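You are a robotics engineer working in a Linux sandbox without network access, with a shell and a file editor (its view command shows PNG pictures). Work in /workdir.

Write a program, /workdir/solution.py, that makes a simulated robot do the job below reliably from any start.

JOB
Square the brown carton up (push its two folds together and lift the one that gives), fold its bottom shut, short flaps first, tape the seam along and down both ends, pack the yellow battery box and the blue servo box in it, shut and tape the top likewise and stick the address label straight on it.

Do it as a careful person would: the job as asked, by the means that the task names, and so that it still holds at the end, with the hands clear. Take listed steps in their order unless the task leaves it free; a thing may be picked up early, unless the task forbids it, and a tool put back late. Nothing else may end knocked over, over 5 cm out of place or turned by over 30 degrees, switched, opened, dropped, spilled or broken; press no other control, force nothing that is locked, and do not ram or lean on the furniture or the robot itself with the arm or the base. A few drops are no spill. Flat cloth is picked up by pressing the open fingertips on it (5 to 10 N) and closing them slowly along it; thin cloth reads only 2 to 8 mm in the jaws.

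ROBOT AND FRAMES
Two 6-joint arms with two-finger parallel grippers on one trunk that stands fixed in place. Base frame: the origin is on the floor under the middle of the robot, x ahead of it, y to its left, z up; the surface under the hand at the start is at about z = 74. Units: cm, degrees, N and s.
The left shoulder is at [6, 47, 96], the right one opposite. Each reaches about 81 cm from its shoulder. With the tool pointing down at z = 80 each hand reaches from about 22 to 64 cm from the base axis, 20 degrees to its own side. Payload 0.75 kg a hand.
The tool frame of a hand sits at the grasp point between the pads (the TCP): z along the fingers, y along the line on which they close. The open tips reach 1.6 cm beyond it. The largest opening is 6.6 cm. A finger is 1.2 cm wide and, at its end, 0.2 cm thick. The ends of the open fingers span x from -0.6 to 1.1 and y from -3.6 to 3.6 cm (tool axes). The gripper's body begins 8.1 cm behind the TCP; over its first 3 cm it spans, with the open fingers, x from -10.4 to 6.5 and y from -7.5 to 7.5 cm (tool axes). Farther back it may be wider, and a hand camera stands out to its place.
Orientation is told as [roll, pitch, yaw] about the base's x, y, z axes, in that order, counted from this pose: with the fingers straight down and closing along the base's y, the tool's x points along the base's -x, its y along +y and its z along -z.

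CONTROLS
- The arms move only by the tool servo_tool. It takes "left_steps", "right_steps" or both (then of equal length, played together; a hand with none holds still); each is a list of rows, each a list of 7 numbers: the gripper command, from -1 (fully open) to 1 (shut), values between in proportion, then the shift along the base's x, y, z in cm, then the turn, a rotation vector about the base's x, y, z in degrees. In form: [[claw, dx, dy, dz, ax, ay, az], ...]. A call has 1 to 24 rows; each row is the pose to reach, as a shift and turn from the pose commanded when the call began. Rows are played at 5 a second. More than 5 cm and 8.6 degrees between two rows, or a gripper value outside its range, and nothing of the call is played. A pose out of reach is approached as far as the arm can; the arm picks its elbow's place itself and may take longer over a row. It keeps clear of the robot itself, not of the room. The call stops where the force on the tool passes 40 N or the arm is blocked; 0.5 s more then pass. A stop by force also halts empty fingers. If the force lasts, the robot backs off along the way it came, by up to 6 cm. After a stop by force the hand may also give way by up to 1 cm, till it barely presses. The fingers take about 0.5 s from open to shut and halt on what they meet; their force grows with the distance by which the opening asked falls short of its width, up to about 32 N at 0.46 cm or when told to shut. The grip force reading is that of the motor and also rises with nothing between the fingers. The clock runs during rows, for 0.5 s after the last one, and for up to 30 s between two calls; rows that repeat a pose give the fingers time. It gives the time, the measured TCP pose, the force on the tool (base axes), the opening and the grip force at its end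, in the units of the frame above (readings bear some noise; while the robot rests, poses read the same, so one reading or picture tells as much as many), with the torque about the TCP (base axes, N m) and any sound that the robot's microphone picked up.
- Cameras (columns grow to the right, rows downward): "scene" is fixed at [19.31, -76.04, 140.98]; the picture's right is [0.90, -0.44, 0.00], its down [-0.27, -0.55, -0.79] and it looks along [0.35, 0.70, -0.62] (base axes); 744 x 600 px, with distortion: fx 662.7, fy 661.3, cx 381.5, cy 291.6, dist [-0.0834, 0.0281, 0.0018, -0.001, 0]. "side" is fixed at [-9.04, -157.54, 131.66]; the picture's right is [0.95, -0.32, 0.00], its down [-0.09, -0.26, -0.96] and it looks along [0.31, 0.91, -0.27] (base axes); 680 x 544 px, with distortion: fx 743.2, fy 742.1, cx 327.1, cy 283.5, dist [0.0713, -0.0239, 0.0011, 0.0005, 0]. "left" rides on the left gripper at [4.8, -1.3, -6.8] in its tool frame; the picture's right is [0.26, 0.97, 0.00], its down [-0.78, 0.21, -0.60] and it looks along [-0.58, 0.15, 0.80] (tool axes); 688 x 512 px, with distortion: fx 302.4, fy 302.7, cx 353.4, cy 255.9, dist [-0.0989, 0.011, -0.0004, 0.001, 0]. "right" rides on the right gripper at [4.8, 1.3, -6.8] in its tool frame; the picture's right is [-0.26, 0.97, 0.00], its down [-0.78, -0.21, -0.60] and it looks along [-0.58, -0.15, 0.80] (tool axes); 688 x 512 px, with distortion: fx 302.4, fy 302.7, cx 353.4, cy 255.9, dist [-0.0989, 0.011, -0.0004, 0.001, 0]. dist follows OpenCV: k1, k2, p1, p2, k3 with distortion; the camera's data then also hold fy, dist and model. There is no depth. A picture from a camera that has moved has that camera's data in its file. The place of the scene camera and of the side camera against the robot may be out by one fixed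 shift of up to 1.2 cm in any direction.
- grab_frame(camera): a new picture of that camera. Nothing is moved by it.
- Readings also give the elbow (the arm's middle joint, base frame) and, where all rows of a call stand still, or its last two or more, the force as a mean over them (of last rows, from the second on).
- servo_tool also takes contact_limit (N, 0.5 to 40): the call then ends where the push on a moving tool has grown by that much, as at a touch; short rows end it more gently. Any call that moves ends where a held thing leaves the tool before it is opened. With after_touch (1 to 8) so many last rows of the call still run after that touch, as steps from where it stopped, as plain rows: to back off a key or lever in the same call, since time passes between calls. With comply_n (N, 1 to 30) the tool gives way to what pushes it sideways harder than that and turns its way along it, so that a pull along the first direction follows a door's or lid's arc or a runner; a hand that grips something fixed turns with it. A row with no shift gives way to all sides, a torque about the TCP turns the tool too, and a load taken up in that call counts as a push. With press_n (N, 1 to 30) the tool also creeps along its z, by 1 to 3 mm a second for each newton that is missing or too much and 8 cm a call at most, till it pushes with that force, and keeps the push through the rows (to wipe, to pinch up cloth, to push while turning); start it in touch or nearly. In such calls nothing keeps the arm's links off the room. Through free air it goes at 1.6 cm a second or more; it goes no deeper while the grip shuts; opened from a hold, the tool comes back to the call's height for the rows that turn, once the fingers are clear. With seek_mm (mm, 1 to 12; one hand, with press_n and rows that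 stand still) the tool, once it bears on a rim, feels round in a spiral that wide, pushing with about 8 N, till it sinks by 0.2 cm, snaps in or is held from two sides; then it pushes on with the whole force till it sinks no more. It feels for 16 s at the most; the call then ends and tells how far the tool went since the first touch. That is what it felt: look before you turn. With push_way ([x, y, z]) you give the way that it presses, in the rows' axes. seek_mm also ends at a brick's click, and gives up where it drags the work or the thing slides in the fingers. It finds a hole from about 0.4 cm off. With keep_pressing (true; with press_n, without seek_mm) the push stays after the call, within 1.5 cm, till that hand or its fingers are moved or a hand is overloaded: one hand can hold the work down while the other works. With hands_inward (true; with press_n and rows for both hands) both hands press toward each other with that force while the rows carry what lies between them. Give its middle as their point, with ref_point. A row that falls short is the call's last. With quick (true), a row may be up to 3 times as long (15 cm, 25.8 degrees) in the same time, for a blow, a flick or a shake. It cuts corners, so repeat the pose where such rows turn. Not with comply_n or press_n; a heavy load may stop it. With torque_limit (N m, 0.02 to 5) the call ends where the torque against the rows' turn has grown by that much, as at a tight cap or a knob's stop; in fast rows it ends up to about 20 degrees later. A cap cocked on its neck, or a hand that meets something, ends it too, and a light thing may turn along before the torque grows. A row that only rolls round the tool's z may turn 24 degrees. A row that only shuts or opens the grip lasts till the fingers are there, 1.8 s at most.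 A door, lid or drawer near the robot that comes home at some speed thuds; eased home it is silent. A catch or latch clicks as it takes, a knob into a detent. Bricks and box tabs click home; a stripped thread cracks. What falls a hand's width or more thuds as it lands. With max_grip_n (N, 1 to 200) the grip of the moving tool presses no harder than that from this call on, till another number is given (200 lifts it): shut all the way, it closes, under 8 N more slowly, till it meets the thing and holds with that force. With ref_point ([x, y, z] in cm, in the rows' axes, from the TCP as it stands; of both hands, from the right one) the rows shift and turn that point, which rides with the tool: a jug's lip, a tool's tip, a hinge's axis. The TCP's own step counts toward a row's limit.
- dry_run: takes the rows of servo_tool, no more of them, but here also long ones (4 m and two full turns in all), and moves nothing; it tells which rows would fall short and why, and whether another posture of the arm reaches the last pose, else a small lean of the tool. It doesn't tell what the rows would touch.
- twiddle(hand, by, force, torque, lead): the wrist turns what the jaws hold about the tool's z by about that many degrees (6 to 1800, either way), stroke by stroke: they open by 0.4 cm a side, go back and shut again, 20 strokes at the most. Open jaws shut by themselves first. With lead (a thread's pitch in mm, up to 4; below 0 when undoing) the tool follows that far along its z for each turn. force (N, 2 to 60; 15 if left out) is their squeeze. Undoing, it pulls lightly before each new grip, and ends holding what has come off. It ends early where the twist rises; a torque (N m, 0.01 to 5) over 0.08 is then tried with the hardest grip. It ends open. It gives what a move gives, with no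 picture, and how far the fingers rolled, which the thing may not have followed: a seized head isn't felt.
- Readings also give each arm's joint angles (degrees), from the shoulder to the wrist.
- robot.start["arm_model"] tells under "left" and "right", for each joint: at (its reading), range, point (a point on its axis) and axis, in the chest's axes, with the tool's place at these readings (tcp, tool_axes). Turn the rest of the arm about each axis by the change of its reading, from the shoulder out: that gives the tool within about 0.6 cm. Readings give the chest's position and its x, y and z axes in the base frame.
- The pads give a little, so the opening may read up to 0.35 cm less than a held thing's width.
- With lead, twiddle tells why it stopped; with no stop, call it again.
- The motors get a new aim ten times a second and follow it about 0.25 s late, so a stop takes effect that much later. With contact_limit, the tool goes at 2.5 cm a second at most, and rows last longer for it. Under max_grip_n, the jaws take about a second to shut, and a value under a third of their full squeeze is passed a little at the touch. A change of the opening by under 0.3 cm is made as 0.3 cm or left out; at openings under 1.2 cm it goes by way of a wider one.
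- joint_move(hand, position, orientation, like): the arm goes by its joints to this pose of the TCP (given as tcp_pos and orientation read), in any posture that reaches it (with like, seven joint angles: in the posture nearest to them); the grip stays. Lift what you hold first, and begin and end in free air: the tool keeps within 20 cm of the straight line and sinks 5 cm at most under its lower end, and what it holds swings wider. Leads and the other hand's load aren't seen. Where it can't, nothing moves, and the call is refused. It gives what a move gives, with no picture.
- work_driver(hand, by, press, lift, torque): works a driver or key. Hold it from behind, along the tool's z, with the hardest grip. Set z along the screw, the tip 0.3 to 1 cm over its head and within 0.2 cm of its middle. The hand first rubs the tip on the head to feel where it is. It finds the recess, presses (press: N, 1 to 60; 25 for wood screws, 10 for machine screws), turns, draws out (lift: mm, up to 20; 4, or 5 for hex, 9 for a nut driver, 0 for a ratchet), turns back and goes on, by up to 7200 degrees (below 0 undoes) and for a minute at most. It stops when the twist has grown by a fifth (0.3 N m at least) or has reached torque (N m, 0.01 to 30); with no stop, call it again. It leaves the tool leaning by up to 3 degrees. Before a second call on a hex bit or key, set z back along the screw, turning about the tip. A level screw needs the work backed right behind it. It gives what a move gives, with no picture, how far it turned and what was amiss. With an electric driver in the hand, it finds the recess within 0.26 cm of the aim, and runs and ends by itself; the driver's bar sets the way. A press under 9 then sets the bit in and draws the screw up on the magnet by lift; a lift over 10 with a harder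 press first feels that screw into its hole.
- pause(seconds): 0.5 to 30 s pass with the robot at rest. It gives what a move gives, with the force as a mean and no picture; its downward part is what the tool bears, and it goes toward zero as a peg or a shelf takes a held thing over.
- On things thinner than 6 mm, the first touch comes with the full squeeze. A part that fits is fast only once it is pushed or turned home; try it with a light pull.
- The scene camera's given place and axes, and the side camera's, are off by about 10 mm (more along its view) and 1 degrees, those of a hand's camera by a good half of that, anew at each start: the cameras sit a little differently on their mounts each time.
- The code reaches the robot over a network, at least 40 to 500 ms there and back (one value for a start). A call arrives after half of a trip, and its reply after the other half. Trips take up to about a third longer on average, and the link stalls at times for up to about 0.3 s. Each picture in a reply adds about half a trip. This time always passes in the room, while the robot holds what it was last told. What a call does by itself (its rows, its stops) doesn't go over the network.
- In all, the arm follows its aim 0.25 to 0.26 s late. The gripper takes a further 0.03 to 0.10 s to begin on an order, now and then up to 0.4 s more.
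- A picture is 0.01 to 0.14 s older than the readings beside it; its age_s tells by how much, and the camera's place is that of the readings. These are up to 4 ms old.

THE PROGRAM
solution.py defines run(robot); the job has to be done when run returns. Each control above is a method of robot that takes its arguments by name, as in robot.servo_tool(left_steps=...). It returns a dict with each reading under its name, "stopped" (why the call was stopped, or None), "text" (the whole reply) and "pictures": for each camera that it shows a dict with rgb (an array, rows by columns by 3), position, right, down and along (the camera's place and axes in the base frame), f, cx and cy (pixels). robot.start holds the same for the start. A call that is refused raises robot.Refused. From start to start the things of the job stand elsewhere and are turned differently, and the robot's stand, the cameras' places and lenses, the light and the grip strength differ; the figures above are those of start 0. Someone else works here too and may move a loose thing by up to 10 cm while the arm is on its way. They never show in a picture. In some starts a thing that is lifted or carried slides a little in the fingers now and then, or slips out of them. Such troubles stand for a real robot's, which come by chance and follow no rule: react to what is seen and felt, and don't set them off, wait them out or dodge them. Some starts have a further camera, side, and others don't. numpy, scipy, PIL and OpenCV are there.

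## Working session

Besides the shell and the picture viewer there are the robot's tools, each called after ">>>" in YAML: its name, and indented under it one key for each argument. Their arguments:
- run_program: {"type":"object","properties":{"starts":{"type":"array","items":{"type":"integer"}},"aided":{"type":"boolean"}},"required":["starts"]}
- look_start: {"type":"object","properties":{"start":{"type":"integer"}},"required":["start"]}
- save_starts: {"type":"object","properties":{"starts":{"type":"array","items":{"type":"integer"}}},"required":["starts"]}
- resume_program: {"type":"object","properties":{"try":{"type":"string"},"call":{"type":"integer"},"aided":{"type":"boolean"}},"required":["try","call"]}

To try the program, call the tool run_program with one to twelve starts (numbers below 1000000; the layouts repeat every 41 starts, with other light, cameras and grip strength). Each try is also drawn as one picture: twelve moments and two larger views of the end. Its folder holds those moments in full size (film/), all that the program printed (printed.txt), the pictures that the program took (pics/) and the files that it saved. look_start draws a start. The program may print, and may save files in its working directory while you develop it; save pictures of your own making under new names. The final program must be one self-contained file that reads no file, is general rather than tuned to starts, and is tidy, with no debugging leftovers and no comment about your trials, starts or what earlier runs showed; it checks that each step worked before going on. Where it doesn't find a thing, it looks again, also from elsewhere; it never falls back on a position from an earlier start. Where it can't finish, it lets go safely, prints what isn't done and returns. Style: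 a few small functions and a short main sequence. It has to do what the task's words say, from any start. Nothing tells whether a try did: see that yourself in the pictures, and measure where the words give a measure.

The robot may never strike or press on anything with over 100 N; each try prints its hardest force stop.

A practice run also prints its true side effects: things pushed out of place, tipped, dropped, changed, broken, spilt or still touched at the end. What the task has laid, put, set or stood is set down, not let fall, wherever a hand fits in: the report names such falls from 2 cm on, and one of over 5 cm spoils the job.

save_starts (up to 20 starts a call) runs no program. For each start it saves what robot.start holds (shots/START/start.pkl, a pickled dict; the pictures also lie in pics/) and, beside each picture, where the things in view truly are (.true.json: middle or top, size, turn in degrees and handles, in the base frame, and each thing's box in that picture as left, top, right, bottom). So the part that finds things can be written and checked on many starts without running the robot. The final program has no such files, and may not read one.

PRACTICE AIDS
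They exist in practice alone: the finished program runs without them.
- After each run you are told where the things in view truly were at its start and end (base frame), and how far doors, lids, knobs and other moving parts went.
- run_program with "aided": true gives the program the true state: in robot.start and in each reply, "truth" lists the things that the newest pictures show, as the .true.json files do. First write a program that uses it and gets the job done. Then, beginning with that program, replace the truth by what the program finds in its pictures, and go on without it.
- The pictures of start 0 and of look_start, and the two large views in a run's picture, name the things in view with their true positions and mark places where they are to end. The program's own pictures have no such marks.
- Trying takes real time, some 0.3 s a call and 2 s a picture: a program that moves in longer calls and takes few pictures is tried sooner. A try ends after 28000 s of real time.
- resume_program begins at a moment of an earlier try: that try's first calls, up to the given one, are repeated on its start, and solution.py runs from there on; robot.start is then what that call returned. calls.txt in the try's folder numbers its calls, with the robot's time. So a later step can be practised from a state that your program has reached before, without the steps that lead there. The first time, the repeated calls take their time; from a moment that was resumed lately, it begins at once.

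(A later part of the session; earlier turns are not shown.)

```bash
cd /workdir && cat src/g_flaps.py src/h_tape.py
```

```text
# ---------------------------------------------------------------- the standing carton and its flaps

ON_FLAPS, UPRIGHT = HEIGHT + FLAP, HEIGHT + CARD        # how high its rim stands
RIGHT, FAR, LEFT, NEAR = range(4)                       # its flaps
SHORT_WAY, LONG_WAY = -56, -20      # headings at which the hands reach the short flaps well, and the long ones
HOLD, HOLD_DEPTH = (-4.5, -1.3), 4.0                    # where the left hand holds both long flaps down


def standing_carton(x, rim, taped=False):
    """x: the carton's middle, its heading, the corner angle and the angles of the four upper flaps."""
    faces = tube(x[:, 3], x[:, 4:], np.zeros(4) if rim == ON_FLAPS else None) + (rim - HEIGHT / 2) * UP
    strip = block((LENGTH + 2 * CARD, 4.8, rim + CARD + 0.1))[:int(taped)]
    return np.concatenate([placed(faces, x), placed(strip, x)], 1)


class Carton(Frame):
    """The standing carton as it was seen."""

    def __init__(self, x, rim):
        super().__init__(x[:3])
        self.corner, self.flaps, self.rim = x[3], x[4:], rim

    def outward(self, flap):
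        return heading(self.pose[2] - 90 + 180 * (flap // 2) + self.corner * (flap % 2))

    def on_flap(self, flap, angle, radius, along=0.0, gap=0.0):
        """A point on a flap's outer face, or off it by a gap, when the flap is folded in by that angle."""
        out, (size, height) = self.outward(flap), ((WIDTH, self.rim), (LENGTH, self.rim - CARD))[flap % 2]
        hinge = self.at(0, 0, height) + size / 2 * np.cross(self.outward((flap + 1) % 4), UP)
        return (hinge + along * np.cross(UP, out) + radius * (cos(angle) * UP - sin(angle) * out)
                + (CARD + gap) * (cos(angle) * out + sin(angle) * UP))

    def touching(self, flap, angle, radius, R, opening, along=0.0, gap=0.0):
        """The pose in which a hand's fingertips are at that point."""
        inward = -cos(angle) * self.outward(flap) - sin(angle) * UP
        return self.on_flap(flap, angle, radius, along, gap + extent(R, opening, inward)), R, opening


def read_flaps(views, shape, x, flaps):
    """Tries each of these flaps at all angles, and keeps the one that the pictures bear out best."""
    def merit(x):
        score, count = agreement(views, shape, x, 1)
        return (score(x[None], 2)[0] - 0.45) * count

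    for flap in flaps:
        angles = range(-12, 116, 3) if flap in (NEAR, FAR) else range(-21 if flap == LEFT else -12, 92, 3)
        x = max([x] + [np.where(np.arange(8) == 4 + flap, angle, x) for angle in angles], key=merit)
    return x


def see_standing(bot):
    """Looks at the standing carton, and at those of its upper flaps that show."""
    def shape(x):
        return standing_carton(x, bot.rim, bot.taped)

    folded = min(bot.flaps[[RIGHT, LEFT]])
    shown = [] if bot.taped else [LEFT, RIGHT] if folded > 30 else [LEFT, RIGHT, FAR, NEAR]
    views, frame, doubt = [], Frame(bot.places['carton']), 6.0 * np.isin(range(4), shown)
    make_way(bot, bot.R)
    for reach, sights in ((1.5, [(-0.5, 0.5), (0.5, 0.6)]), (5, [(0, 1)])):
        views += look(bot, bot.R, frame.at(0, 0, bot.rim), 29, *[a * frame.u + b * frame.v - UP for a, b in sights])
        x = fit(views, shape, np.r_[frame.pose, 90, bot.flaps], (reach, reach, 3 * reach, 3, *doubt), int(2000 * reach))[0]
        x, score = fit(views, shape, read_flaps(views, shape, x, shown if folded < 80 else []),
                       (0.3, 0.3, 1, 1, *doubt / 2), 500)
        print('   standing', x, round(score, 2))  #DEV
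        tr(bot, 'seen')  #DEV
        if score > 0.68 - reach / 60:
            bot.places['carton'], bot.flaps = x[:3], x[4:].copy()
            return Carton(x, bot.rim)
    raise Trouble('the carton is not to be seen')


def work_place(bot, way):
    """Where both hands work well on the standing carton, clear of the feeder."""
    place = Frame((37, -12, LONG_WAY))
    gap = (feeder_corners(bot, place.pose) - (LENGTH / 2, WIDTH / 2)).max(1).min()
    return np.r_[place.at(0, min(0, gap - 5.5), 0)[:2], way]


def swing_up(bot, lying, flap):
    """Takes the lying carton by its upper bottom flap and swings it onto its top flaps."""
    def held(frame, v, height, dip, u=0.0):
        R = turn(frame.u, -dip) @ tool(frame.v, -UP)
        return frame.at(u, v, height) - 3 * R[:, 2], R

    def swung(tilt):
        t, ahead = min(tilt / 67, 1), -21.6 * cos(max(tilt, 67) + 42) - WIDTH / 2
        frame = Frame(lying.pose + t * (goal - lying.pose))
        return held(frame, t * ahead - (1 - t) * HEIGHT / 2,
                    21.6 * sin(tilt + 42) + np.interp(tilt, (0, 15, 50, 67), (0, 1.2, 1.2, 0.4)),
                    np.interp(tilt, (0, 45, 65, 90), (32, 92, 105, 90)), (1 - t) * middle)

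    arm, goal, middle = bot.R, work_place(bot, SHORT_WAY), WIDTH * cos(bot.corner)
    p, R = swung(0)
    edge = lying.at(middle, -HEIGHT / 2 - 5 * cos(flap), 14.4 - 5 * sin(flap))
    bot.travel({arm: (edge - 6 * R[:, 2] + 3 * UP, R, OPEN)})
    bot.reach({arm: [(edge - 4 * R[:, 2],)]})
    bot.check(bot.move(arm, p, step=1))
    pinch(bot, arm)
    peek(bot, f'pinched {arm.width} {arm.q}')  #DEV
    for tilts in ((5, 10, 15), (22, 30), (40, 50), (58, 67), (73, 79), (85, 90)):  #DEV
        bot.check(bot.go({arm: [swung(a) for a in tilts]}, step=1.2, sweep=4))
        peek(bot, f'tilt {tilts[-1]} {arm.q}')  #DEV
    bot.places['carton'], bot.rim, bot.flaps = goal, ON_FLAPS, np.array([0, 0, -15.0, 0])
    let_go(bot, arm, 4, height=101)


def stand_up(bot):
    if bot.rim is None:
        swing_up(bot, *see_lying(bot))


def astride(carton, flap, lean, tip=0.0):
    """Tool axes for fingers on both sides of a short flap, leaning outward, and by tip toward the camera."""
    out = carton.outward(flap)
    R = tool(-cos(lean) * UP - sin(lean) * out, out if flap == NEAR else -out)
    return turn(R[:, 1], -tip) @ R


def come_down(bot, goals, height=5):
    bot.travel({arm: (p + height * UP, R, grip) for arm, (p, R, grip) in goals.items()})
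    bot.reach({arm: [goal] for arm, goal in goals.items()})


def pinch(bot, arm):
    if not 0.1 < bot.grip(arm, SHUT) < 0.6:
        raise Trouble('the flap is not in the fingers')


def pushing(carton, flap, angle, gap=0.0):
    """The pose in which the outer finger's pad is on a short flap at that angle."""
    R = astride(carton, flap, 22)
    return carton.on_flap(flap, angle, 4.2 - angle / 140, gap=gap) + (2.3 if flap == FAR else -2.3) * R[:, 1], R, 4.6


def crease(bot, arm, carton, flap):
    """Squeezes a folded short flap to its wall, so that it will stay down. The fingers stay astride the wall."""
    def over(inward, depth, opening):
        return carton.on_flap(flap, 0, -depth, gap=-CARD / 2 - inward) - 1.5 * R[:, 0], R, opening

    R = astride(carton, flap, 6, 8)
    bot.check(bot.go({arm: [pushing(carton, flap, a) for a in (90, 60, 40)] + [(arm.aim + 6.5 * UP,)]}, step=1))
    bot.reach({arm: [over(0.5, -6.5, OPEN)]})
    peek(bot, 'over')  #DEV
    bot.check(bot.move(arm, *over(0.2, 3.2, OPEN), step=0.6))
    peek(bot, 'down')  #DEV
    bot.grip(arm, 0.8, 18)
    peek(bot, f'closed {arm.width}')  #DEV
    bot.check(bot.go({arm: [over(0.2, 3.2, 2.5), over(1.9, 2.4, 4.6)]}, step=0.6))
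    bot.flaps[flap] = 100


def leave_short_flaps(bot, carton, flaps):
    bot.check(bot.go({arm: [(arm.aim + 0.8 * carton.outward(flap) + UP,), (arm.aim + carton.outward(flap) + 5 * UP,)]
                      for arm, flap in flaps.items()}, step=0.7))
    rise(bot, *flaps, height=TABLE + carton.rim + FLAP + 2)
    peek(bot, 'off')  #DEV


def fold_short_flaps(bot, carton):
    """The right hand holds one short flap and the walls square while the left folds the other; then they swap."""
    def shape(angle):
        return Carton(np.r_[carton.pose, np.interp(angle, (15, 40), (carton.corner, 90)), carton.flaps], carton.rim)

    def holding(angle, opening=SHUT):
        return shape(angle).on_flap(FAR, 0, 3.5, gap=-CARD / 2), astride(shape(angle), FAR, 0), opening

    (L, R), angles, square = bot.arms, range(0, 131, 10), shape(90)
    come_down(bot, {L: pushing(carton, NEAR, min(carton.flaps[NEAR], 0), 1.5), R: holding(0, OPEN)}, 6)
    pinch(bot, R)
    bot.check(bot.go({L: [pushing(shape(a), NEAR, a) for a in angles], R: [holding(a) for a in angles]}, step=0.5))
    peek(bot, 'near')  #DEV
    crease(bot, L, square, NEAR)
    bot.check(bot.go({R: [holding(90, 4.6), pushing(square, FAR, 0, 1)]}, step=0.7))
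    bot.check(bot.go({R: [pushing(square, FAR, a) for a in angles]}, step=0.5))
    peek(bot, 'far')  #DEV
    crease(bot, R, square, FAR)
    leave_short_flaps(bot, square, {L: NEAR, R: FAR})


def refold_short_flap(bot, carton, flap):
    """Folds a short flap again that has come up too far."""
    arm, start = bot.L if flap == NEAR else bot.R, min(carton.flaps[flap], 60)
    make_way(bot, arm)
    come_down(bot, {arm: pushing(carton, flap, start, 1.5)}, 6)
    bot.check(bot.go({arm: [pushing(carton, flap, a) for a in np.linspace(start, 130, 10)]}, step=0.5))
    crease(bot, arm, carton, flap)
    leave_short_flaps(bot, carton, {arm: flap})


def shut_short_flaps(bot):
    for _ in range(4):
        carton = see_standing(bot)
        if min(carton.flaps[[NEAR, FAR]]) > 85:
            return
        carton = place_carton(bot, carton, SHORT_WAY)
        if carton.flaps[FAR] < 20:
            fold_short_flaps(bot, carton)
        else:
            refold_short_flap(bot, carton, min(NEAR, FAR, key=lambda flap: carton.flaps[flap]))
        ck(bot, 'mid')  #DEV
    raise Trouble('the short flaps do not stay down')


def on_long_flap(carton, angle, opening=SHUT):
    """The pose in which the right hand has the right flap between its fingers, at that angle."""
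    R = tool(-cos(angle) * UP - sin(angle) * carton.v, carton.v)
    return carton.on_flap(RIGHT, angle, 3.9, gap=-CARD / 2), R, opening


def take_long_flap(bot, carton):
    come_down(bot, {bot.R: on_long_flap(carton, carton.flaps[RIGHT], OPEN)}, 6)
    pinch(bot, bot.R)


def place_carton(bot, carton, way):
    """Moves the standing carton by its right flap till it is at the work place, turned that way."""
    goal = work_place(bot, way)
    for _ in range(4):
        if np.all(np.abs(carton.pose - goal) < (1.5, 1.5, 5)):
            return carton
        take_long_flap(bot, carton)
        stops = [on_long_flap(Carton(np.r_[pose, carton.corner, carton.flaps], carton.rim), carton.flaps[RIGHT] - 3)
                 for pose in np.linspace(carton.pose, goal, 5)]
        bot.check(bot.go({bot.R: [(p + 0.3 * UP, R) for p, R, _ in stops] + stops[-1:]}, step=1, sweep=3))
        peek(bot, 'turned')  #DEV
        let_go(bot, bot.R, 4, height=TABLE + carton.rim + FLAP + 3)
        bot.places['carton'] = goal
        carton = see_standing(bot)
    raise Trouble('the carton does not follow')


def holding_down(carton, u, v, gap=0.0):
    """The pose in which the left fingertips are on the shut carton at this place."""
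    R = slant(heading(carton.pose[2] - 80), 28) @ FLIP
    return carton.at(u, v, carton.rim + CARD + gap + extent(R, SHUT, -UP)), R, SHUT


def folding(carton, flap, start, R, opening, press):
    """A hand's path that folds a long flap from that angle on, and ends pressing on it."""
    def at(angle, gap):
        return carton.touching(flap, angle, np.interp(angle, (20, 80), (5.3, 4.2)), R, opening,
                               4.5 if flap == LEFT else -4.5, gap)

    return [at(start, 2.5)] + [at(a, np.interp(a, (70, 90), (-0.5, -press))) for a in np.linspace(start, 90, 11)]


def hold_flaps(bot, carton, start):
    """The left hand folds the left flap down from that angle, and goes on across the seam to hold both flaps."""
    path = folding(carton, LEFT, start, holding_down(carton, 0, 0)[1], SHUT, 0)[:-1]
    come_down(bot, {bot.L: path[0]}, 3)
    bot.check(bot.go({bot.L: path + [holding_down(carton, *HOLD, gap) for gap in (0.5, -HOLD_DEPTH)]}, step=0.7))
    bot.L.busy = True
    peek(bot, 'L across')  #DEV


def fold_long_flaps(bot, carton):
    """Each hand folds a long flap while the other steadies the carton. The left one stays, and holds both down."""
    (L, R), astride_edge = bot.arms, blade(-carton.v, 45)
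    left = [(p + OPEN / 2 * astride_edge[:, 1], astride_edge, OPEN)
            for p, _, _ in folding(carton, LEFT, min(carton.flaps[LEFT], 0), astride_edge, SHUT, 2)]
    right = folding(carton, RIGHT, min(carton.flaps[RIGHT], 0), slant(carton.v, 50), OPEN, 1.4)
    if carton.flaps[RIGHT] < 20:
        take_long_flap(bot, carton)
    come_down(bot, {L: left[0]}, 3)
    bot.check(bot.go({L: left}, step=0.7))
    peek(bot, 'L folded')  #DEV
    if carton.flaps[RIGHT] < 20:
        let_go(bot, R, 4)
        bot.check(bot.move(R, R.aim - 6 * carton.v + 2 * UP, free=True))
    come_down(bot, {R: right[0]}, 3)
    bot.check(bot.go({R: right}, step=0.7))
    peek(bot, 'R folds')  #DEV
    bot.flaps[[RIGHT, LEFT]] = 50
    bot.check(bot.go({L: left[-2:3:-1] + [(left[0][0] + 5 * UP,)]}, step=1.5, free=True))
    hold_flaps(bot, carton, 35)
    bot.check(bot.go({R: [(R.aim + 4 * UP - 2 * carton.v,), (R.aim + 12 * UP - 10 * carton.v,)]}, free=True))


def shut_long_flaps(bot):
    """Gives the shut carton, which the left hand holds."""
    carton = see_standing(bot)
    if bot.L.busy: return carton  #DEV
    if bot.taped:
        hold_flaps(bot, carton, 70)
    else:
        fold_long_flaps(bot, place_carton(bot, carton, LONG_WAY))
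        bot.flaps[[RIGHT, LEFT]] = 89
    carton = see_standing(bot)
    if min(carton.flaps[[RIGHT, LEFT]]) < 75:
        raise Trouble('the long flaps are not shut')
    return carton


# ---------------------------------------------------------------- taping

ROLLER = np.array([14.15, -5.05, 2.9])      # on the gun
ROLL = np.concatenate([ring((3.3, 0.9), 3.8, 5.4), ring((3.3, 0.9), 5.4, 5.3), ring((3.3, 0.9), 5.4, 0.5)[[6, 9, 10]]])
SEAT = np.array([45, -5, 0, 0, 0.0])        # the lifted gun swings in the fingers till it rests on the hand


def in_hand(seat, points):
    """The gun's axes and these points of it in the tool's frame; seat: its swing, its twist and its shift."""
    axes = FLIP @ DOWN @ turn(Y, seat[0]) @ turn(X, seat[1])
    return axes, (points - (-6.1, -1.7, 2) + seat[2:]) @ axes.T - 2.1 * UP


def see_seat(bot):
    """Looks how the gun sits in the right hand."""
    view = photo(bot, bot.R)
    keep('hang', [view])  #DEV
    p, R = view.hand
    seat, score = fit([view], lambda x: np.array([p + in_hand(seat, ROLL)[1] @ R.T for seat in x]), SEAT,
                      (4, 3, 0.7, 0.15, 0.4), 4000, 0.3)
    print('   seat', seat, round(score, 2))  #DEV
    if score < 0.5 or bot.R.width < 1.6:
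        raise Trouble('the gun does not sit in the hand as it should')
    return seat


def swinging(gun, angle):
    """The hand's pose when the gun is lifted by that angle with its front end on the table."""
    return (gun.at(*GUN_GRIP) + 20 * (1 - cos(angle)) * gun.u + 20 * sin(angle) * UP,
            turn(UP, gun.pose[2]) @ DOWN @ FLIP)


def lift_gun(bot):
    gun = grip_gun(bot, 180, 12)
    bot.check(bot.go({bot.R: [swinging(gun, a) for a in (15, 30, 45, 55)]}, step=1.2))
    bot.grip(bot.R, SHUT)
    bot.check(bot.move(bot.R, bot.R.aim + 13 * UP, free=True))


def lay_gun(bot):
    gun = Frame(bot.parking['gun'])
    p, R = swinging(gun, 50)
    bot.travel({bot.R: (p + 14 * UP, R, SHUT)})
    bot.reach({bot.R: [(p + 3 * UP,)]})
    bot.check(bot.go({bot.R: [swinging(gun, a) for a in (45, 30, 15, 2)]}, step=0.8))
    let_go(bot, bot.R, 4.6)
    bot.places['gun'] = gun.pose


def rolling(carton, seat, u, up, tilt, v=0.0):
    """The hand's pose when the gun's roller is at this place from the middle of the seam, its handle tilted up."""
    axes, roller = in_hand(seat, ROLLER)
    R = turn(carton.v, tilt) @ np.column_stack([carton.u, UP, -carton.v]) @ axes.T
    return carton.at(u, v, carton.rim + CARD + up) - R @ roller, R, SHUT


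def run_tape(bot, carton):
    """Rolls a strip up the far end, along the seam and down the near end, and cuts it."""
    def roll(*stops, step=0.6):
        """Tells whether tape was heard to come off the roll."""
        bot.heard = ''
        for stop in stops:  #DEV
            bot.check(bot.go({R: [rolling(carton, seat, *stop)]}, step=step, sweep=3))
            gt(bot, '')  #DEV
        return 'rip' in bot.heard

    L, R = bot.arms
    bot.carton = carton  #DEV
    bot.travel({R: rolling(carton, SEAT, 15, 7, 78, -12)})
    bot.reach({R: [rolling(carton, SEAT, 15, 5, 78)]})
    seat = see_seat(bot)
    bot.seat = seat  #DEV
    bot.reach({R: [rolling(carton, seat, 14.5, -4.5, 78)]}, step=1.5)
    u = next((u for u in (8.6, 8.0, 7.4, 6.8) if roll((u, -4.5, 78))), None)
    if u is None:
        raise Trouble('the tape does not take hold')
    roll((u - 0.3, -3.5, 78), (u - 0.3, -1.5, 78), (u, 0.3, 78), (9.4, 1.6, 78), (8.4, 1.2, 78))
    if not roll((8.4, -1, 78), (0.5, -1, 75)):
        raise Trouble('no tape comes off along the seam')
    bot.taped, bot.flaps[[RIGHT, LEFT]] = True, 90
    bot.check(bot.go({L: [holding_down(carton, *stop) for stop in ((*HOLD, 1), (-4, 5, 1), (-1, 5.2, 1), (-1, 5.2, -3))]},
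                     step=0.7))
    gt(bot, 'L aside')  #DEV
    roll((-5, -0.8, 72), (-11, -0.8, 72), (-12.5, 0.7, 72), (-13.5, 0.7, 60), (-14, 0.7, 45), (-14, 0.5, 28), step=1)
    roll((-14, -1.2, 28, 0.4), (-11.5, -1.5, 28, 0.8))
    u = next((u for u in (-9.6, -9.0) if roll((u, -1.5, 28, 0.8))), -8.4)
    roll((u, -2, 28, 0.8), (u, -3.6, 28, 0.8))
    roll((-14, -3.6, 28), (-17.5, -1, 40), (-17.5, 5, 60), step=1)
    roll((-5, 8, 78, -20), step=2.5)


def tape_leg(bot, carton, end):
    """How far down an end of the carton the strip runs unbroken from the middle of the seam."""
    make_way(bot, bot.R)
    view, = look(bot, bot.R, carton.at(end * LENGTH / 2, 0, carton.rim - 1), 23 - 2 * end,
                 0.3 * carton.v - (1.05 * end + 0.15) * carton.u - UP)
    cv2.imwrite(f'{bot.robot.calls}_leg{end}.png', view.rgb[..., ::-1])  #DEV
    down, v = np.meshgrid(np.r_[-10:-1:0.25, 1:8:0.25], (-5, -4.5, -4, 4, 4.5, 5, -1, -0.5, 0, 0.5, 1))
    points = (carton.at(end * (LENGTH / 2 + CARD), 0, carton.rim + CARD) + v[..., None] * carton.v
              + end * np.minimum(down, 0)[..., None] * carton.u - np.maximum(down, 0)[..., None] * UP)
    colour = np.log(view.sample(cv2.GaussianBlur(view.rgb, (0, 0), 1), points) + 8.0)
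    warmth = colour[..., 0] - colour[..., 2]
    step = ndimage.median_filter(np.median(warmth[6:], 0) - np.median(warmth[:6], 0), 5)
    print('   tape', end, step[::3])  #DEV
    return down[0, step < 0.15].min(initial=8)


def shut_and_tape(bot):
    if not bot.taped and min(bot.flaps) > 80:
        bot.flaps[[RIGHT, LEFT]] = 50       # let go before they were taped, they have sprung back
    if bot.L.busy: bot.flaps[[RIGHT, LEFT]] = 89  #DEV
    carton = shut_long_flaps(bot)
    ck(bot, 'mid')  #DEV
    lift_gun(bot)
    try:
        run_tape(bot, carton)
    except Trouble:
        bot.R.rest()
        bot.move(bot.R, point(bot.R.aim, 112) - 4 * carton.v, step=1.5, free=True)
        raise
    finally:
        lay_gun(bot)
    withdraw(bot, bot.L)
    carton = see_standing(bot)
    leg = min(tape_leg(bot, carton, end) for end in (1, -1))
    if leg < 3.5:
        bot.taped = leg > -9
        raise Trouble('the tape does not run along the seam and down both ends')
```

```bash
cd /workdir && cat src/i_pack.py src/j_label.py src/k_main.py src/z_dev.py; cat b.sh s.py l.sh m.sh rep.py o.py
```

```text
# ---------------------------------------------------------------- turning the carton over and packing it

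def clamping(bot, frame, height, half, lean, roll):
    """Both hands' poses with their open fingertips that far from a middle, rolled about the line between them."""
    goals = {}
    for arm, out in ((bot.L, frame.v), (bot.R, -frame.v)):
        R = tool(-out, np.cross(turn(frame.v, 10 - roll) @ UP, out)) @ turn(Y, -lean * np.sign(cos(roll)))
        goals[arm] = frame.at(0, 0, height) + (half + extent(R, OPEN, -out)) * out, R, OPEN
    return goals


def roll_over(bot, carton):
    """Both hands take the carton by its long walls and roll it, low over the table, onto its taped bottom."""
    def go(*stops, **options):
        poses = [clamping(bot, *stop) for stop in stops]
        bot.check(bot.go({arm: [goals[arm] for goals in poses] for arm in bot.arms}, **options))
        ct(bot, stops[-1])  #DEV

    u, v = feeder_corners(bot, carton.pose).T
    shift, high, low = np.clip(u[v < 28].min(initial=9) - 3, -4, 0), 10.2, UPRIGHT + FLAP - 10.2
    start = Frame(np.r_[carton.at(shift, 0, 0)[:2], carton.pose[2]])
    end = Frame((min(36, feeder_corners(bot, (0, 0, 0))[:, 0].min() - 9.5), -15, 0))
    rise(bot, *bot.arms, height=99)
    bot.travel(clamping(bot, start, 24, 11, 8, 0))
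    bot.reach({arm: [goal] for arm, goal in clamping(bot, start, high, 9, 8, 0).items()}, step=1.5)
    for half in np.arange(7.2, 5.5, -0.25):
        go((start, high, half, 8, 0), step=0.6)
        if (bot.L.force - bot.R.force) @ carton.v / 2 > 13:
            break
    else:
        raise Trouble('the carton is not between the hands')
    go((start, 12, half, 8, 0), (end, 14, half, 0, 0), step=1, sweep=3)
    go(*[(end, np.interp(a, (0, 45, 135, 180), (14, 17, 14, 9)), half, 0, a) for a in range(15, 181, 15)])
    shot(bot, 'rolled', ('side',))  #DEV
    bot.places['carton'], bot.rim, bot.flaps = np.r_[end.at(shift, 0, 0)[:2], 0], UPRIGHT, np.zeros(4)
    bot.taped = False
    go((end, low + 1.5, half, 10, 180), (end, low, half, 10, 180), step=0.7)
    go((end, low, 7.6, 14, 180), (end, low + 1, 10, 25, 180), step=0.7)
    go((end, 25, 13, 25, 180), free=True)


def turn_over(bot):
    if bot.rim == ON_FLAPS:
        roll_over(bot, see_standing(bot))
    stand_aside(bot, *bot.arms)
    place_carton(bot, see_standing(bot), SHORT_WAY)


PACKED = {'yellow': (0.7, CARD), 'blue': (1.8, CARD + 3.5)}     # place across the carton, and height
PACK_GRIP, PACK_LEAN = 3.2, -24                                 # so the hand fits between the flaps


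def lies_ready(bot, colour):
    dx, dy, turned = bot.places[colour] - bot.parking[colour]
    return np.hypot(dx, dy) < 3 and abs(wrap(turned, 180)) < 25


def plan_packing(bot, colour, foot):
    if not lies_ready(bot, colour):
        raise Trouble(f'the {colour} box does not lie ready')
    (x, y, way), wanted = bot.places[colour], bot.parking[colour][2]
    return bot.R, Frame((x, y, wanted + wrap(way - wanted, 180))), (PACK_LEAN, PACK_GRIP - PACKED[colour][0]), 0


def see_slip(view, colour, hold):
    """How far the box has slid along itself and upward in the fingers, and how far it has tipped."""
    (p, R), (p0, R0) = view.hand, box_hold(Frame((0, 0, 0)), colour, 0, *hold)
    faces = block(BOXES[colour]) + TABLE * UP - p0
    x, score = fit([view], lambda x: np.array([p + (faces @ turn(Y, k[3]).T + k[:3]) @ R0 @ R.T for k in x]),
                   np.zeros(4), (0.5, 0.1, 0.4, 6), 1500, 0.3)
    print('   slip', x, round(score, 2))  #DEV
    return x[0], x[2], x[3]


def lower_box(bot, carton, colour, hold):
    """Carries the box over the flaps and down to its place in the carton, and lets go."""
    def packed(height):
        return box_hold(Frame(np.r_[carton.at(0, v, 0)[:2], carton.pose[2] + 90]), colour, foot + height, *hold)

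    arm, (v, foot) = bot.R, PACKED[colour]
    p, R = packed(18.5 - foot)
    bot.check(bot.go({arm: [(point(arm.aim + 0.1 * (p - arm.aim), p[2]),), (p, R)]}, free=True))
    along, up, tipped = see_slip(photo(bot, arm), colour, hold)
    if abs(along) > 0.8 or abs(tipped) > 15 or arm.width < 2:
        raise Trouble(f'the {colour} box has slipped')
    bot.reach({arm: [packed(17.5 - foot)]})
    why = bot.go({arm: [packed(-up)]}, step=0.8)
    bt(bot, colour, 'down')  #DEV
    if why or arm.p[2] - arm.aim[2] > 0.8:
        bot.go({arm: [packed(18.5 - foot)]}, step=1.2, free=True)
        raise Trouble(f'the {colour} box does not go down to its place')
    bot.grip(arm, BOXES[colour][1] + 1.4)
    bot.check(bot.go({arm: [packed(17 - foot)]}, step=1.2, free=True))


def is_packed(bot, colour):
    carton, foot = Frame(bot.places['carton']), PACKED[colour][1]
    make_way(bot, bot.R)
    pose = find_box(look(bot, bot.R, carton.at(0, 0, foot + 3), 28 - foot), colour, foot)
    print('   packed at', None if pose is None else carton.local(point(pose, 0)), pose)  #DEV
    return pose is not None and np.all(np.abs(carton.local(point(pose, 0))[:2]) < (5, 4))


def pack_box(bot, colour):
    carton = place_carton(bot, see_standing(bot), SHORT_WAY)
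    if bot.places[colour] is None and is_packed(bot, colour):
        return
    if bot.places[colour] is None or not lies_ready(bot, colour):
        park_box(bot, colour)
    arm, hold = pick_box(bot, colour, 0.0, plan_packing)
    start = arm.aim, arm.aim_R
    try:
        lower_box(bot, carton, colour, hold)
    except Trouble:
        if arm.width > 2 and arm.grip == SHUT:
            bot.go({arm: [(point(start[0], arm.aim[2]), start[1]), (start[0] - 4.3 * UP,)]}, step=1.5)
        raise
    bot.places[colour] = None
    if not is_packed(bot, colour):
        raise Trouble(f'the {colour} box is not in the carton')


def pack_yellow(bot):
    pack_box(bot, 'yellow')


def pack_blue(bot):
    pack_box(bot, 'blue')


# ---------------------------------------------------------------- the label

LABEL_GRIP = 3.9        # from its middle toward the end that stands out of the feeder


def take_label(bot):
    """The left fingers pinch the label's free end and draw it off its backing."""
    arm, label = bot.L, locate(bot, 'label')
    R = arm.easier(label.at(0, -LABEL_GRIP, 7.5), blade(label.v, 18))
    bot.travel({arm: (label.at(0, -11, 17), R, 3)})
    bot.reach({arm: [(label.at(0, -8, 7.9),)]})
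    label = confirm(bot, arm, lambda x: placed(FEEDER, x), label)
    bot.reach({arm: [(label.at(0, -7, 7.8),), (label.at(0, -LABEL_GRIP, 7.8),)]}, step=0.6)
    bot.grip(arm, SHUT)
    lt(bot, 'shut')  #DEV
    bot.check(bot.go({arm: [(label.at(0, v, height),) for v, height in ((-6, 8.7), (-11, 11), (-14, 14), (-16, 20))]},
                     step=0.6, free=True))
    arm.busy = True


def see_label_hang(bot):
    """How far the label has slid across and along the left fingers, and how far it has turned between them."""
    def shape(x):
        faces = []
        for across, along, turned, droop in x:
            side, ahead, flat = (R @ turn(Y, turned)).T[[0, 2, 1]]
            fold = p + (across - 3.8) * side + (along + LABEL_GRIP - 1.9) * ahead
            faces.append([face(fold, 7.6 * side, -3.8 * ahead),
                          face(fold, 7.6 * side, 7.6 * (cos(droop) * ahead - np.sign(flat[2]) * sin(droop) * flat))])
        return np.array(faces)

    views = look(bot, bot.R, bot.L.p + 4 * bot.L.R[:, 2], 25, [-0.5, 0.4, -1], [-0.1, 0.8, -1])
    p, R = bot.L.p, bot.L.R
    x, score = fit(views, shape, (0, 0, 0, 14), (0.6, 0.5, 8, 8), 1000, 0.6)
    print('   hang', x, round(score, 2))  #DEV
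    cv2.imwrite('hang.png', np.hstack([draw(v, shape(x[None])[0]) for v in views]))  #DEV
    if score < 0.6:
        raise Trouble('the label is not in the fingers')
    return x[:3]


def dabbing(carton, u, gap, opening):
    return carton.at(u, 0, carton.rim + gap), turn(UP, carton.pose[2]) @ DOWN, opening


def lay_label(bot, carton):
    """The label's far end goes down first. The right hand holds it down while the left one slips out from under it."""
    def holding(angle, back=0.0, opening=SHUT):
        p = carton.at(5.7 - (5.5 + LABEL_GRIP) * cos(angle), 0, carton.rim + (5.5 + LABEL_GRIP) * sin(angle))
        return p - nominal @ [across, 0, along] - back * axes[:, 2], axes, opening

    L, R = bot.arms
    axes = nominal = min((blade(carton.u, 36) @ roll for roll in (np.eye(3), FLIP)), key=lambda a: -a[:, 0] @ L.R[:, 0])
    across = along = 0
    stand_aside(bot, R)
    bot.reach({L: [(point(holding(65)[0], L.aim[2]), axes), holding(65)]}, step=1.5)
    across, along, turned = see_label_hang(bot)
    axes = nominal @ turn(Y, -turned)
    bot.travel({R: (carton.at(6, -8, carton.rim + 12), *dabbing(carton, 0, 0, 4)[1:])})
    bot.reach({L: [holding(60)]})
    bot.check(bot.go({L: [holding(a) for a in range(55, 10, -5)] + [holding(8)]}, step=0.4))
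    lt(bot, 'laid', ('side',))  #DEV
    bot.reach({R: [dabbing(carton, 3.8, 5, 4), dabbing(carton, 3.8, 1.2, 4)]})
    bot.check(bot.go({R: [dabbing(carton, u, gap, 4) for u, gap in ((3.8, -0.5), (3.8, 1.2), (0.6, 1.2), (0.6, -0.5))]},
                     step=0.5))
    lt(bot, 'held', ('side',))  #DEV
    bot.check(bot.go({L: [holding(8, 0, 1), holding(8, 0, 1), holding(8, 4, 1)]}, step=0.4))
    lt(bot, 'out', ('side',))  #DEV
    L.busy = False
    bot.check(bot.move(L, L.aim + 12 * carton.v + 8 * UP, free=True))
    stand_aside(bot, L)
    bot.check(bot.move(R, R.aim + 3 * UP, free=True))


def smooth_label(bot, label):
    """Both fingertips press the label down all over, from its middle outward."""
    arm = bot.R
    bot.reach({arm: [dabbing(label, 0, 4, 2), dabbing(label, 0, 0.5, 2)]})
    bot.check(bot.move(arm, *dabbing(label, 0, -0.1, 2), step=0.5))
    bot.bear(arm, 12)
    depth = label.local(arm.aim)[2] - label.rim
    for opening, u in itertools.product((2, 5.6), (0, -2.5, -4.7, 2.5, 4.7)):
        bot.check(bot.go({arm: [(point(arm.aim, TABLE + label.rim + 1.8),), dabbing(label, u, 1.8, opening),
                                dabbing(label, u, depth, opening)]}, step=0.8))
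        tr(bot, 'dab')  #DEV
    rise(bot, arm)


def see_stuck_label(bot, carton):
    """The label's place on the carton, told like the carton's own; None if it is not there."""
    make_way(bot, bot.R)
    views = look(bot, bot.R, carton.at(0, 0, carton.rim), 24, 0.2 * carton.v - UP)
    pose, score = fit(views, lambda x: placed(block((11.4, 7.6, carton.rim))[:1], x), carton.pose, (1.5, 1, 6), 2000, 0.6)
    print('   stuck', carton.local(point(pose, 0))[:2], round(pose[2] - carton.pose[2], 1), round(score, 2))  #DEV
    return Carton(np.r_[pose, 90, carton.flaps], carton.rim) if score > 0.9 else None


def stick_label(bot):
    carton = see_standing(bot)
    label = see_stuck_label(bot, carton)
    if label is None:
        take_label(bot)
        ck(bot, 'mid')  #DEV
        carton = see_standing(bot)
        lay_label(bot, carton)
        label = see_stuck_label(bot, carton)
    if label is None:
        raise Trouble('the label is not on the carton')
    smooth_label(bot, label)
    if abs(label.pose[2] - carton.pose[2]) > 8:
        print('The label is not straight.')


# ---------------------------------------------------------------- the job

def return_gun(bot):
    """Slides the gun back to where it lay, or as little to the right of that as the carton leaves room."""
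    for shift in np.arange(0, 3.1, 0.5):
        goal = bot.places['home'] - shift * Y
        if clearance(bot, placed(ROLL, goal[None])[0, :, 0] * [1, 1, 0] + (TABLE + 3) * UP, 'gun') > 2.5:
            break
    slide_gun(bot, goal)


def clear_hands(bot):
    stand_aside(bot, *bot.arms)


STEPS = [('finding the things', take_stock), ('moving the tape gun aside', park_gun),
         ('moving the boxes aside', park_boxes), ('squaring the carton up', square_up),
         ('standing it up', stand_up), ('folding the short bottom flaps', shut_short_flaps),
         ('shutting and taping the bottom', shut_and_tape), ('turning the carton over', turn_over),
         ('packing the yellow box', pack_yellow), ('packing the blue box', pack_blue),
         ('folding the short top flaps', shut_short_flaps), ('shutting and taping the top', shut_and_tape),
         ('sticking the label on', stick_label), ('putting the tape gun back', return_gun),
         ('taking the hands away', clear_hands)]


def attempt(bot, step, tries=3):
    """Does a step, and does it again where it has not worked. Tells whether it has worked."""
    for _ in range(tries):
        try:
            step(bot)
            return True
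        except (Trouble, bot.robot.Refused) as trouble:
            print(trouble)
            failed(bot)  #DEV
            for arm in bot.arms:
                with contextlib.suppress(Trouble, bot.robot.Refused):
                    withdraw(bot, arm)
    return False


def run(robot):
    bot = Bot(robot)
    for k, (_, step) in enumerate(STEPS):
        if not attempt(bot, step):
            print('Not done:', ', '.join(name for name, _ in STEPS[k:]))
            return

# ---------------------------------------------------------------- development helpers
import pickle, os, builtins, time, traceback, io
np.set_printoptions(precision=2, suppress=True, linewidth=200)
def print(*a, **k):
    with open('log.txt', 'a') as f: builtins.print(*a, file=f, **k)
TRUTH = {}
class Spy:
    def __init__(s, robot, calls=0):
        s.r, s.calls, s.start, s.Refused = robot, calls, robot.start, robot.Refused; s.see(robot.start); s.time = 0
    def see(s, r):
        for t in r.get('truth') or []: TRUTH[t['name'].replace('brown carton ', '')] = dict(t, call=s.calls)
    def __getattr__(s, name):
        def f(**kw):
            s.calls += 1; r = getattr(s.r, name)(**kw); s.see(r); s.time = r.get('time_s', s.time)
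            more = [l[:160] for l in r['text'].split('\n') if 'heard' in l or 'reach' in l or 'left the' in l or 'slid' in l]
            if r.get('stopped') or more: print(f'    ![{s.calls}]', (r.get('stopped') or '')[:90], *more)
            return r
        return f
def _plain(o, memo):
    """program objects as plain data"""
    if isinstance(o, Spy): return None
    if type(o).__name__ in ('Arm', 'Bot', 'View', 'Job', 'Carton', 'Thing', 'Frame'):
        if id(o) not in memo:
            memo[id(o)] = d = {'__c': type(o).__name__}
            d.update({k: _plain(v, memo) for k, v in o.__dict__.items() if k not in ('cache', 'reply')})
        return memo[id(o)]
    if isinstance(o, dict): return {k: _plain(v, memo) for k, v in o.items()}
    if isinstance(o, (list, tuple)): return type(o)(_plain(v, memo) for v in o)
    return o
def _alive(o, memo):
    if isinstance(o, dict) and '__c' in o:
        if id(o) not in memo:
            memo[id(o)] = x = object.__new__(globals()[o['__c']])
            x.__dict__.update({k: _alive(v, memo) for k, v in o.items() if k != '__c'}); x.cache = {}
        return memo[id(o)]
    if isinstance(o, dict): return {k: _alive(v, memo) for k, v in o.items()}
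    if isinstance(o, (list, tuple)): return type(o)(_alive(v, memo) for v in o)
    return o
def keep(tag, what):
    k = len([f for f in os.listdir('.') if f.endswith('.pk')])
    pickle.dump((_plain(what, {}), TRUTH), open(f'{k:02}_{tag}.pk', 'wb'))
def fetch(path):
    what, truth = pickle.load(open(path, 'rb')); return _alive(what, {}), truth
def shot(bot, tag, cams=('scene', 'side')):
    for c in cams:
        try: cv2.imwrite(f'{bot.robot.calls:03}_{tag}_{c}.png', bot.robot.grab_frame(camera=c)['pictures'][c]['rgb'][..., ::-1])
        except bot.robot.Refused: bot.robot.calls -= 0
def draw(v, faces, im=None):
    im = v.rgb[..., ::-1].copy() if im is None else im
    for f in faces:
        for a, b in zip(f, np.roll(f, -1, 0)):
            P = a + np.linspace(0, 1, max(2, int(np.linalg.norm(b - a) * 2)))[:, None] * (b - a)
            for u in v.project(P)[~hidden(v.p, P, faces)]: cv2.circle(im, tuple(np.round(u * 8).astype(int)), 6, (0, 160, 0), -1, cv2.LINE_AA, 3)
    return im
def tpose(name, T=None):
    t = (T or TRUTH).get(name); return None if t is None else np.array([*t['centre'][:2], t['yaw']])
NAMES = {'carton': 'brown carton', 'gun': 'red tape gun', 'label': 'address label', 'yellow': 'yellow battery box', 'blue': 'blue servo box'}
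GAUGE = [np.zeros(3)]
def mapped(p):
    g = GAUGE[0]; p = np.array(p, float); return point((turn(UP, g[2]) @ point(p, 0))[:2] + g[:2], p[2])
def gauge(bot):
    ns = [n for n in NAMES if bot.places[n] is not None and NAMES[n] in TRUTH]
    def res(g):
        GAUGE[0] = g; return np.concatenate([(mapped(TRUTH[NAMES[n]]['centre']) - bot.places[n])[:2] for n in ns])
    if ns:
        r = least_squares(res, np.zeros(3), loss='soft_l1', f_scale=0.3); GAUGE[0] = bot.gauge = r.x; print('gauge', r.x, ns, r.fun)
def versus(name, pose):
    t = TRUTH.get(NAMES[name])
    if t: print('   seen', name, pose, 'err', (pose - mapped(t['centre']))[:2], round(wrap(pose[2] - t['yaw'] - GAUGE[0][2], 180), 1), 'z', t['centre'][2])
def fm(v, n=1): return '(' + ' '.join(f'{x:.{n}f}' for x in v) + ')'
def tr(bot, tag=''):
    s = f'[{bot.robot.calls}] {tag}'; F = Frame(bot.places.get('carton', (0, 0, 0)))
    for a in bot.arms:
        if a.p[2] < 99 and abs(a.p[1]) < 40: s += f' {a.side[0].upper()}{fm(F.local(a.p))} lag{fm(F.local(a.aim) - F.local(a.p))} F{fm(F.local(a.force) - F.local(0 * UP), 0)}'
    for n, t in sorted(TRUTH.items()):
        if 'now' in t and abs(t['now']) > 0.9 and n not in ('back wall', 'right wall') and not (getattr(bot, 'rim', 0) == UPRIGHT and 'top' not in n): s += f' {"".join(w[0] for w in n.split())}={t["now"]:.0f}'
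    t = TRUTH.get('brown carton')
    if t: s += f' C{fm(mapped(t["centre"]))} {t["yaw"] + GAUGE[0][2]:.0f} t{t.get("tilt")}'
    print(s)
def glob_(p):
    import glob; return sorted(glob.glob(p))[-1]
STEP = [0]
def ck(bot, tag):
    if tag == 'mid': tag = f's{STEP[0] - 1}'
    bot.pause(); bot.calls = bot.robot.calls; keep(f'ck_{tag}_T{bot.robot.time:.1f}', bot); print('CKPT', tag, 'call', bot.calls, 'time', bot.robot.time)
def failed(bot):
    print('FAILED at', [l.split('line ')[-1].replace(', in', '') for l in traceback.format_exc().split('\n') if 'line ' in l][1:]); tr(bot); shot(bot, 'fail', ('scene', 'side', 'left', 'right'))
OLD = dict(take_stock=0, park_gun=1, park_boxes=2, squeeze2=3, standup=4, shorts2=5, gun_down=6, over=6, placed_up=7, blue=9, top_shorts=10, top_turned=10)
def restore(robot):
    if robot.start['time_s'] < 1: return Bot(Spy(robot)), 0
    import glob
    c = [(abs(float(f.split('_T')[-1][:-3]) - robot.start['time_s']), f) for f in glob.glob('/workdir/runs/*/*_ck_*_T*.pk')]
    def miss(f): return sum(np.abs(a.q - np.delete(robot.start[a.side + '_joint angles'], 2)).sum() for a in fetch(f)[0].arms)
    path = min([f for d, f in sorted(c)[:6]], key=miss); print('from', path, robot.start['time_s'], miss(path))
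    bot, T = fetch(path); TRUTH.update(T); bot.robot = Spy(robot, bot.calls); GAUGE[0] = getattr(bot, 'gauge', np.zeros(3)); bot.reply = robot.start
    for k, v in dict(heard='', taped=False, corner=2, flaps=np.zeros(4), rim=None).items():
        if not hasattr(bot, k): setattr(bot, k, v)
    if miss(path) > 1:
        bot.note(robot.start)
        for a in bot.arms: a.rest(); a.busy = False; a.grip = OPEN if a.width > 3 else SHUT
    tag = path.split('_ck_')[1].split('_T')[0]
    return bot, (OLD[tag] if tag in OLD else int(tag[1:])) + 1
def main(robot, last=14, tries=1, first=None, before=None, extra=None):
    bot, k0 = restore(robot)
    if before: before(bot)
    for k in range(k0 if first is None else first, last + 1):
        STEP[0] = k; print('==', k, STEPS[k][0], f'(t={bot.robot.time:.0f})')
        try:
            if not attempt(bot, STEPS[k][1], tries): print('GAVE UP'); return
        except Exception: print('BUG', traceback.format_exc()); shot(bot, 'bug'); return
        ck(bot, f's{k}')
    if extra:
        try: extra(bot)
        except Exception: print('BUG', traceback.format_exc()); tr(bot); shot(bot, 'bug', ('scene', 'side', 'left', 'right'))
    print('END')
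def peek(bot, tag=''):
    """fresh truth"""
    bot.robot.grab_frame(camera='scene'); tr(bot, tag)
def gt(bot, tag=''):
    """the gun's roller: aimed, by the hand's pose and by the truth"""
    bot.robot.grab_frame(camera='scene'); c, R = bot.carton, bot.R
    t = TRUTH['red tape gun']; A, r = in_hand(getattr(bot, 'seat', SEAT), ROLLER); top = np.array([0, 0, c.rim + CARD]); G0 = R.R @ A
    def res(x):
        G = spin(x) @ G0; return np.r_[(G @ [-9.33, -1.66, 0] - mapped(t['handles'][0]) + mapped(t['centre'])) / 0.07, (np.degrees(np.arccos(G[2, 2])) - t['tilt']) / 0.4, wrap(bearing(G[:, 0]) - t['yaw'] - GAUGE[0][2]) * np.hypot(*G[:2, 0]) / 0.4, x / 5]
    x = least_squares(res, np.zeros(3)).x; true = mapped(t['centre']) + spin(x) @ G0 @ (ROLLER * [1, 1, 0])
    walls = [TRUTH[n] for n in ('left wall', 'right wall')]
    print(f'[{bot.robot.calls}] {tag} aim{fm(c.local(R.aim + R.aim_R @ r) - top)} hand{fm(c.local(R.p + R.R @ r) - top)} true{fm(c.local(true) - top)} rot{fm(G0.T @ x, 0)} F{fm(c.local(R.force) - c.local(0 * UP), 0)} w {R.width} q{fm(R.q[3:], 0)} C{fm(c.local(mapped(np.mean([w["centre"] for w in walls], 0)))[:2])} {wrap(TRUTH["brown carton"]["yaw"] + GAUGE[0][2] - c.pose[2], 180):.0f}',
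          *[f'{TRUTH[n]["now"]:.0f}' for n in sorted(TRUTH) if n.startswith(('front', 'back')) and 'flap' in n])
def ct(bot, stop):
    bot.robot.grab_frame(camera='scene'); F = stop[0]; w = [mapped(TRUTH[n]['centre']) for n in ('brown carton', 'back wall', 'left wall', 'right wall')]
    print(f'[{bot.robot.calls}]', fm(stop[1:]), *[f'{a.side[0]} lag{fm(F.local(a.aim) - F.local(a.p))} rot{fm(rotvec(a.aim_R @ a.R.T), 0)} F{a.force @ F.v:.0f} q{fm(a.q[3:], 0)}' for a in bot.arms], 'C', fm(F.local(np.mean(w, 0))), 'ends', fm(F.local(w[3]) - F.local(w[2])), 'sides', fm(F.local(w[1]) - F.local(w[0])))
def bt(bot, colour, tag):
    peek(bot, tag); t = TRUTH[NAMES[colour]]; print('      box', fm(bot.carton.local(mapped(t['centre']))), round(wrap(t['yaw'] + GAUGE[0][2] - bot.carton.pose[2] - 90, 180)), t.get('tilt'), 'age', bot.robot.calls - t['call'])
def lt(bot, tag, cams=('scene',)):
    shot(bot, tag, cams); t = TRUTH['address label']; L = bot.L
    print(f'[{bot.robot.calls}] {tag} L{fm(L.p)} lag{fm(L.aim - L.p)} F{fm(L.force, 0)} w {L.width} q{fm(L.q, 0)} label{fm(mapped(t["centre"]))} {t["yaw"] + GAUGE[0][2]:.1f} t{t.get("tilt")} age {bot.robot.calls - t["call"]}', {k: v for k, v in t.items() if k not in ('centre', 'yaw', 'tilt', 'call', 'name', 'box')})
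#!/bin/bash
cd /workdir; cat src/[a-y]_*.py src/z_dev.py "$@" > solution.py; python3 -c "import solution"
"""summary of a run's logs: s.py [run]"""
import sys, glob, re
n = sys.argv[1] if len(sys.argv) > 1 else max(int(d.split('/')[-1].split('_')[0]) for d in glob.glob('/workdir/runs/*'))
for d in sorted(glob.glob(f'/workdir/runs/{int(n):03}_*')):
    try: L = open(d + '/log.txt').read().split('\n')
    except OSError: continue
    print('###', d.split('/')[-1], L[-2][:40]); step = 0; extra = []
    for i, l in enumerate(L):
        if l.startswith('=='): step = int(l.split()[1])
        if l.startswith('FAILED'): print(f'  s{step} {L[i-1][:110]} <- {" ".join(re.findall(r"[a-z_]+", l[10:])[-3:])} {L[i+1].split("]")[0]}]')
        elif l.startswith('BUG'): print('  BUG', *[x for x in L[i:] if x.strip()][-4:], sep='\n    ')
        elif '![' in l and 'stopped' in l and not ('held thing' in l and step in (5, 10)) and not (i + 2 < len(L) and L[i + 2].startswith('FAILED')): print(f'  s{step}', l.strip()[:110])
        elif '![' in l and 'heard' in l and re.sub(r'rip|heard|[^a-z]', '', l) not in ('', 'snap'): print(f'  s{step}', l.strip()[:110])
        elif l.startswith('   tape'):
            v = [float(x) for x in re.findall(r'-?\d+\.\d*', l.split('[')[1])]; k = next((j for j, x in enumerate(v) if x < 0.15), 22); extra.append(f'{k}')
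        elif l.startswith('   stuck') and float(l.split()[-1]) > 0.9: extra.append(l.strip())
    def low(tag): 
        v = [float(l.split()[-1]) for l in L if l.startswith('   ' + tag)]; return f'{tag} {min(v):.2f}' if v else ''
    print('  ', 'drags', sum(' dragged' in l for l in L), 'prises', sum(' pinned' in l for l in L), 'pushes', sum('closed in' in l for l in L), 'creases', sum('] closed 0' in l or '] closed 1' in l for l in L), 'snaps', sum(l.count('snap') for l in L), *[low(t) for t in ('standing', 'seat', 'confirm', 'hang')], 'tape', *extra)
#!/bin/bash
# l.sh [n] : print the last run's logs
cd /workdir; n=${1:-$(ls runs | sort -V | tail -1 | cut -d_ -f1)}; for d in runs/${n}_*; do echo "### $d"; grep -v -E "${SKIP:-^NOTHING}" $d/log.txt | cut -c1-${CUT:-220} | tail -n ${N:-200}; done
#!/bin/bash
# m.sh cols width pattern... : montage of the last run's pictures
cd /workdir; rm -f v/a.png; d=${D:-runs/$(ls runs | sort -V | tail -1)}; c=$1; w=$2; shift 2; f=""; for p in "$@"; do f="$f $(ls $d/*$p*.png 2>/dev/null)"; done; python3 mont.py v/a.png $c $w $f
"""rep(file, old, new): exact unique replacement; cut(file, marker, new): replace from marker to the end; swap(file, a, b, new): from a up to b"""
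def _f(name):
    import glob; (p,) = glob.glob(f'/workdir/src/{name}*.py'); return p
def rep(name, old, new):
    p = _f(name); s = open(p).read(); assert s.count(old) == 1, (name, s.count(old), old); open(p, 'w').write(s.replace(old, new))
def cut(name, marker, new):
    p = _f(name); s = open(p).read(); assert s.count(marker) == 1, (name, s.count(marker), marker); open(p, 'w').write(s[:s.index(marker)] + new)
def swap(name, a, b, new):
    p = _f(name); s = open(p).read(); assert s.count(a) == 1, (name, s.count(a), a); i = s.index(a); j = s.index(b, i + 1); open(p, 'w').write(s[:i] + new + s[j:])
import glob,sys,json
exec(''.join(open(f).read() for f in sorted(glob.glob('/workdir/src/?_*.py')))); print=builtins.print
```

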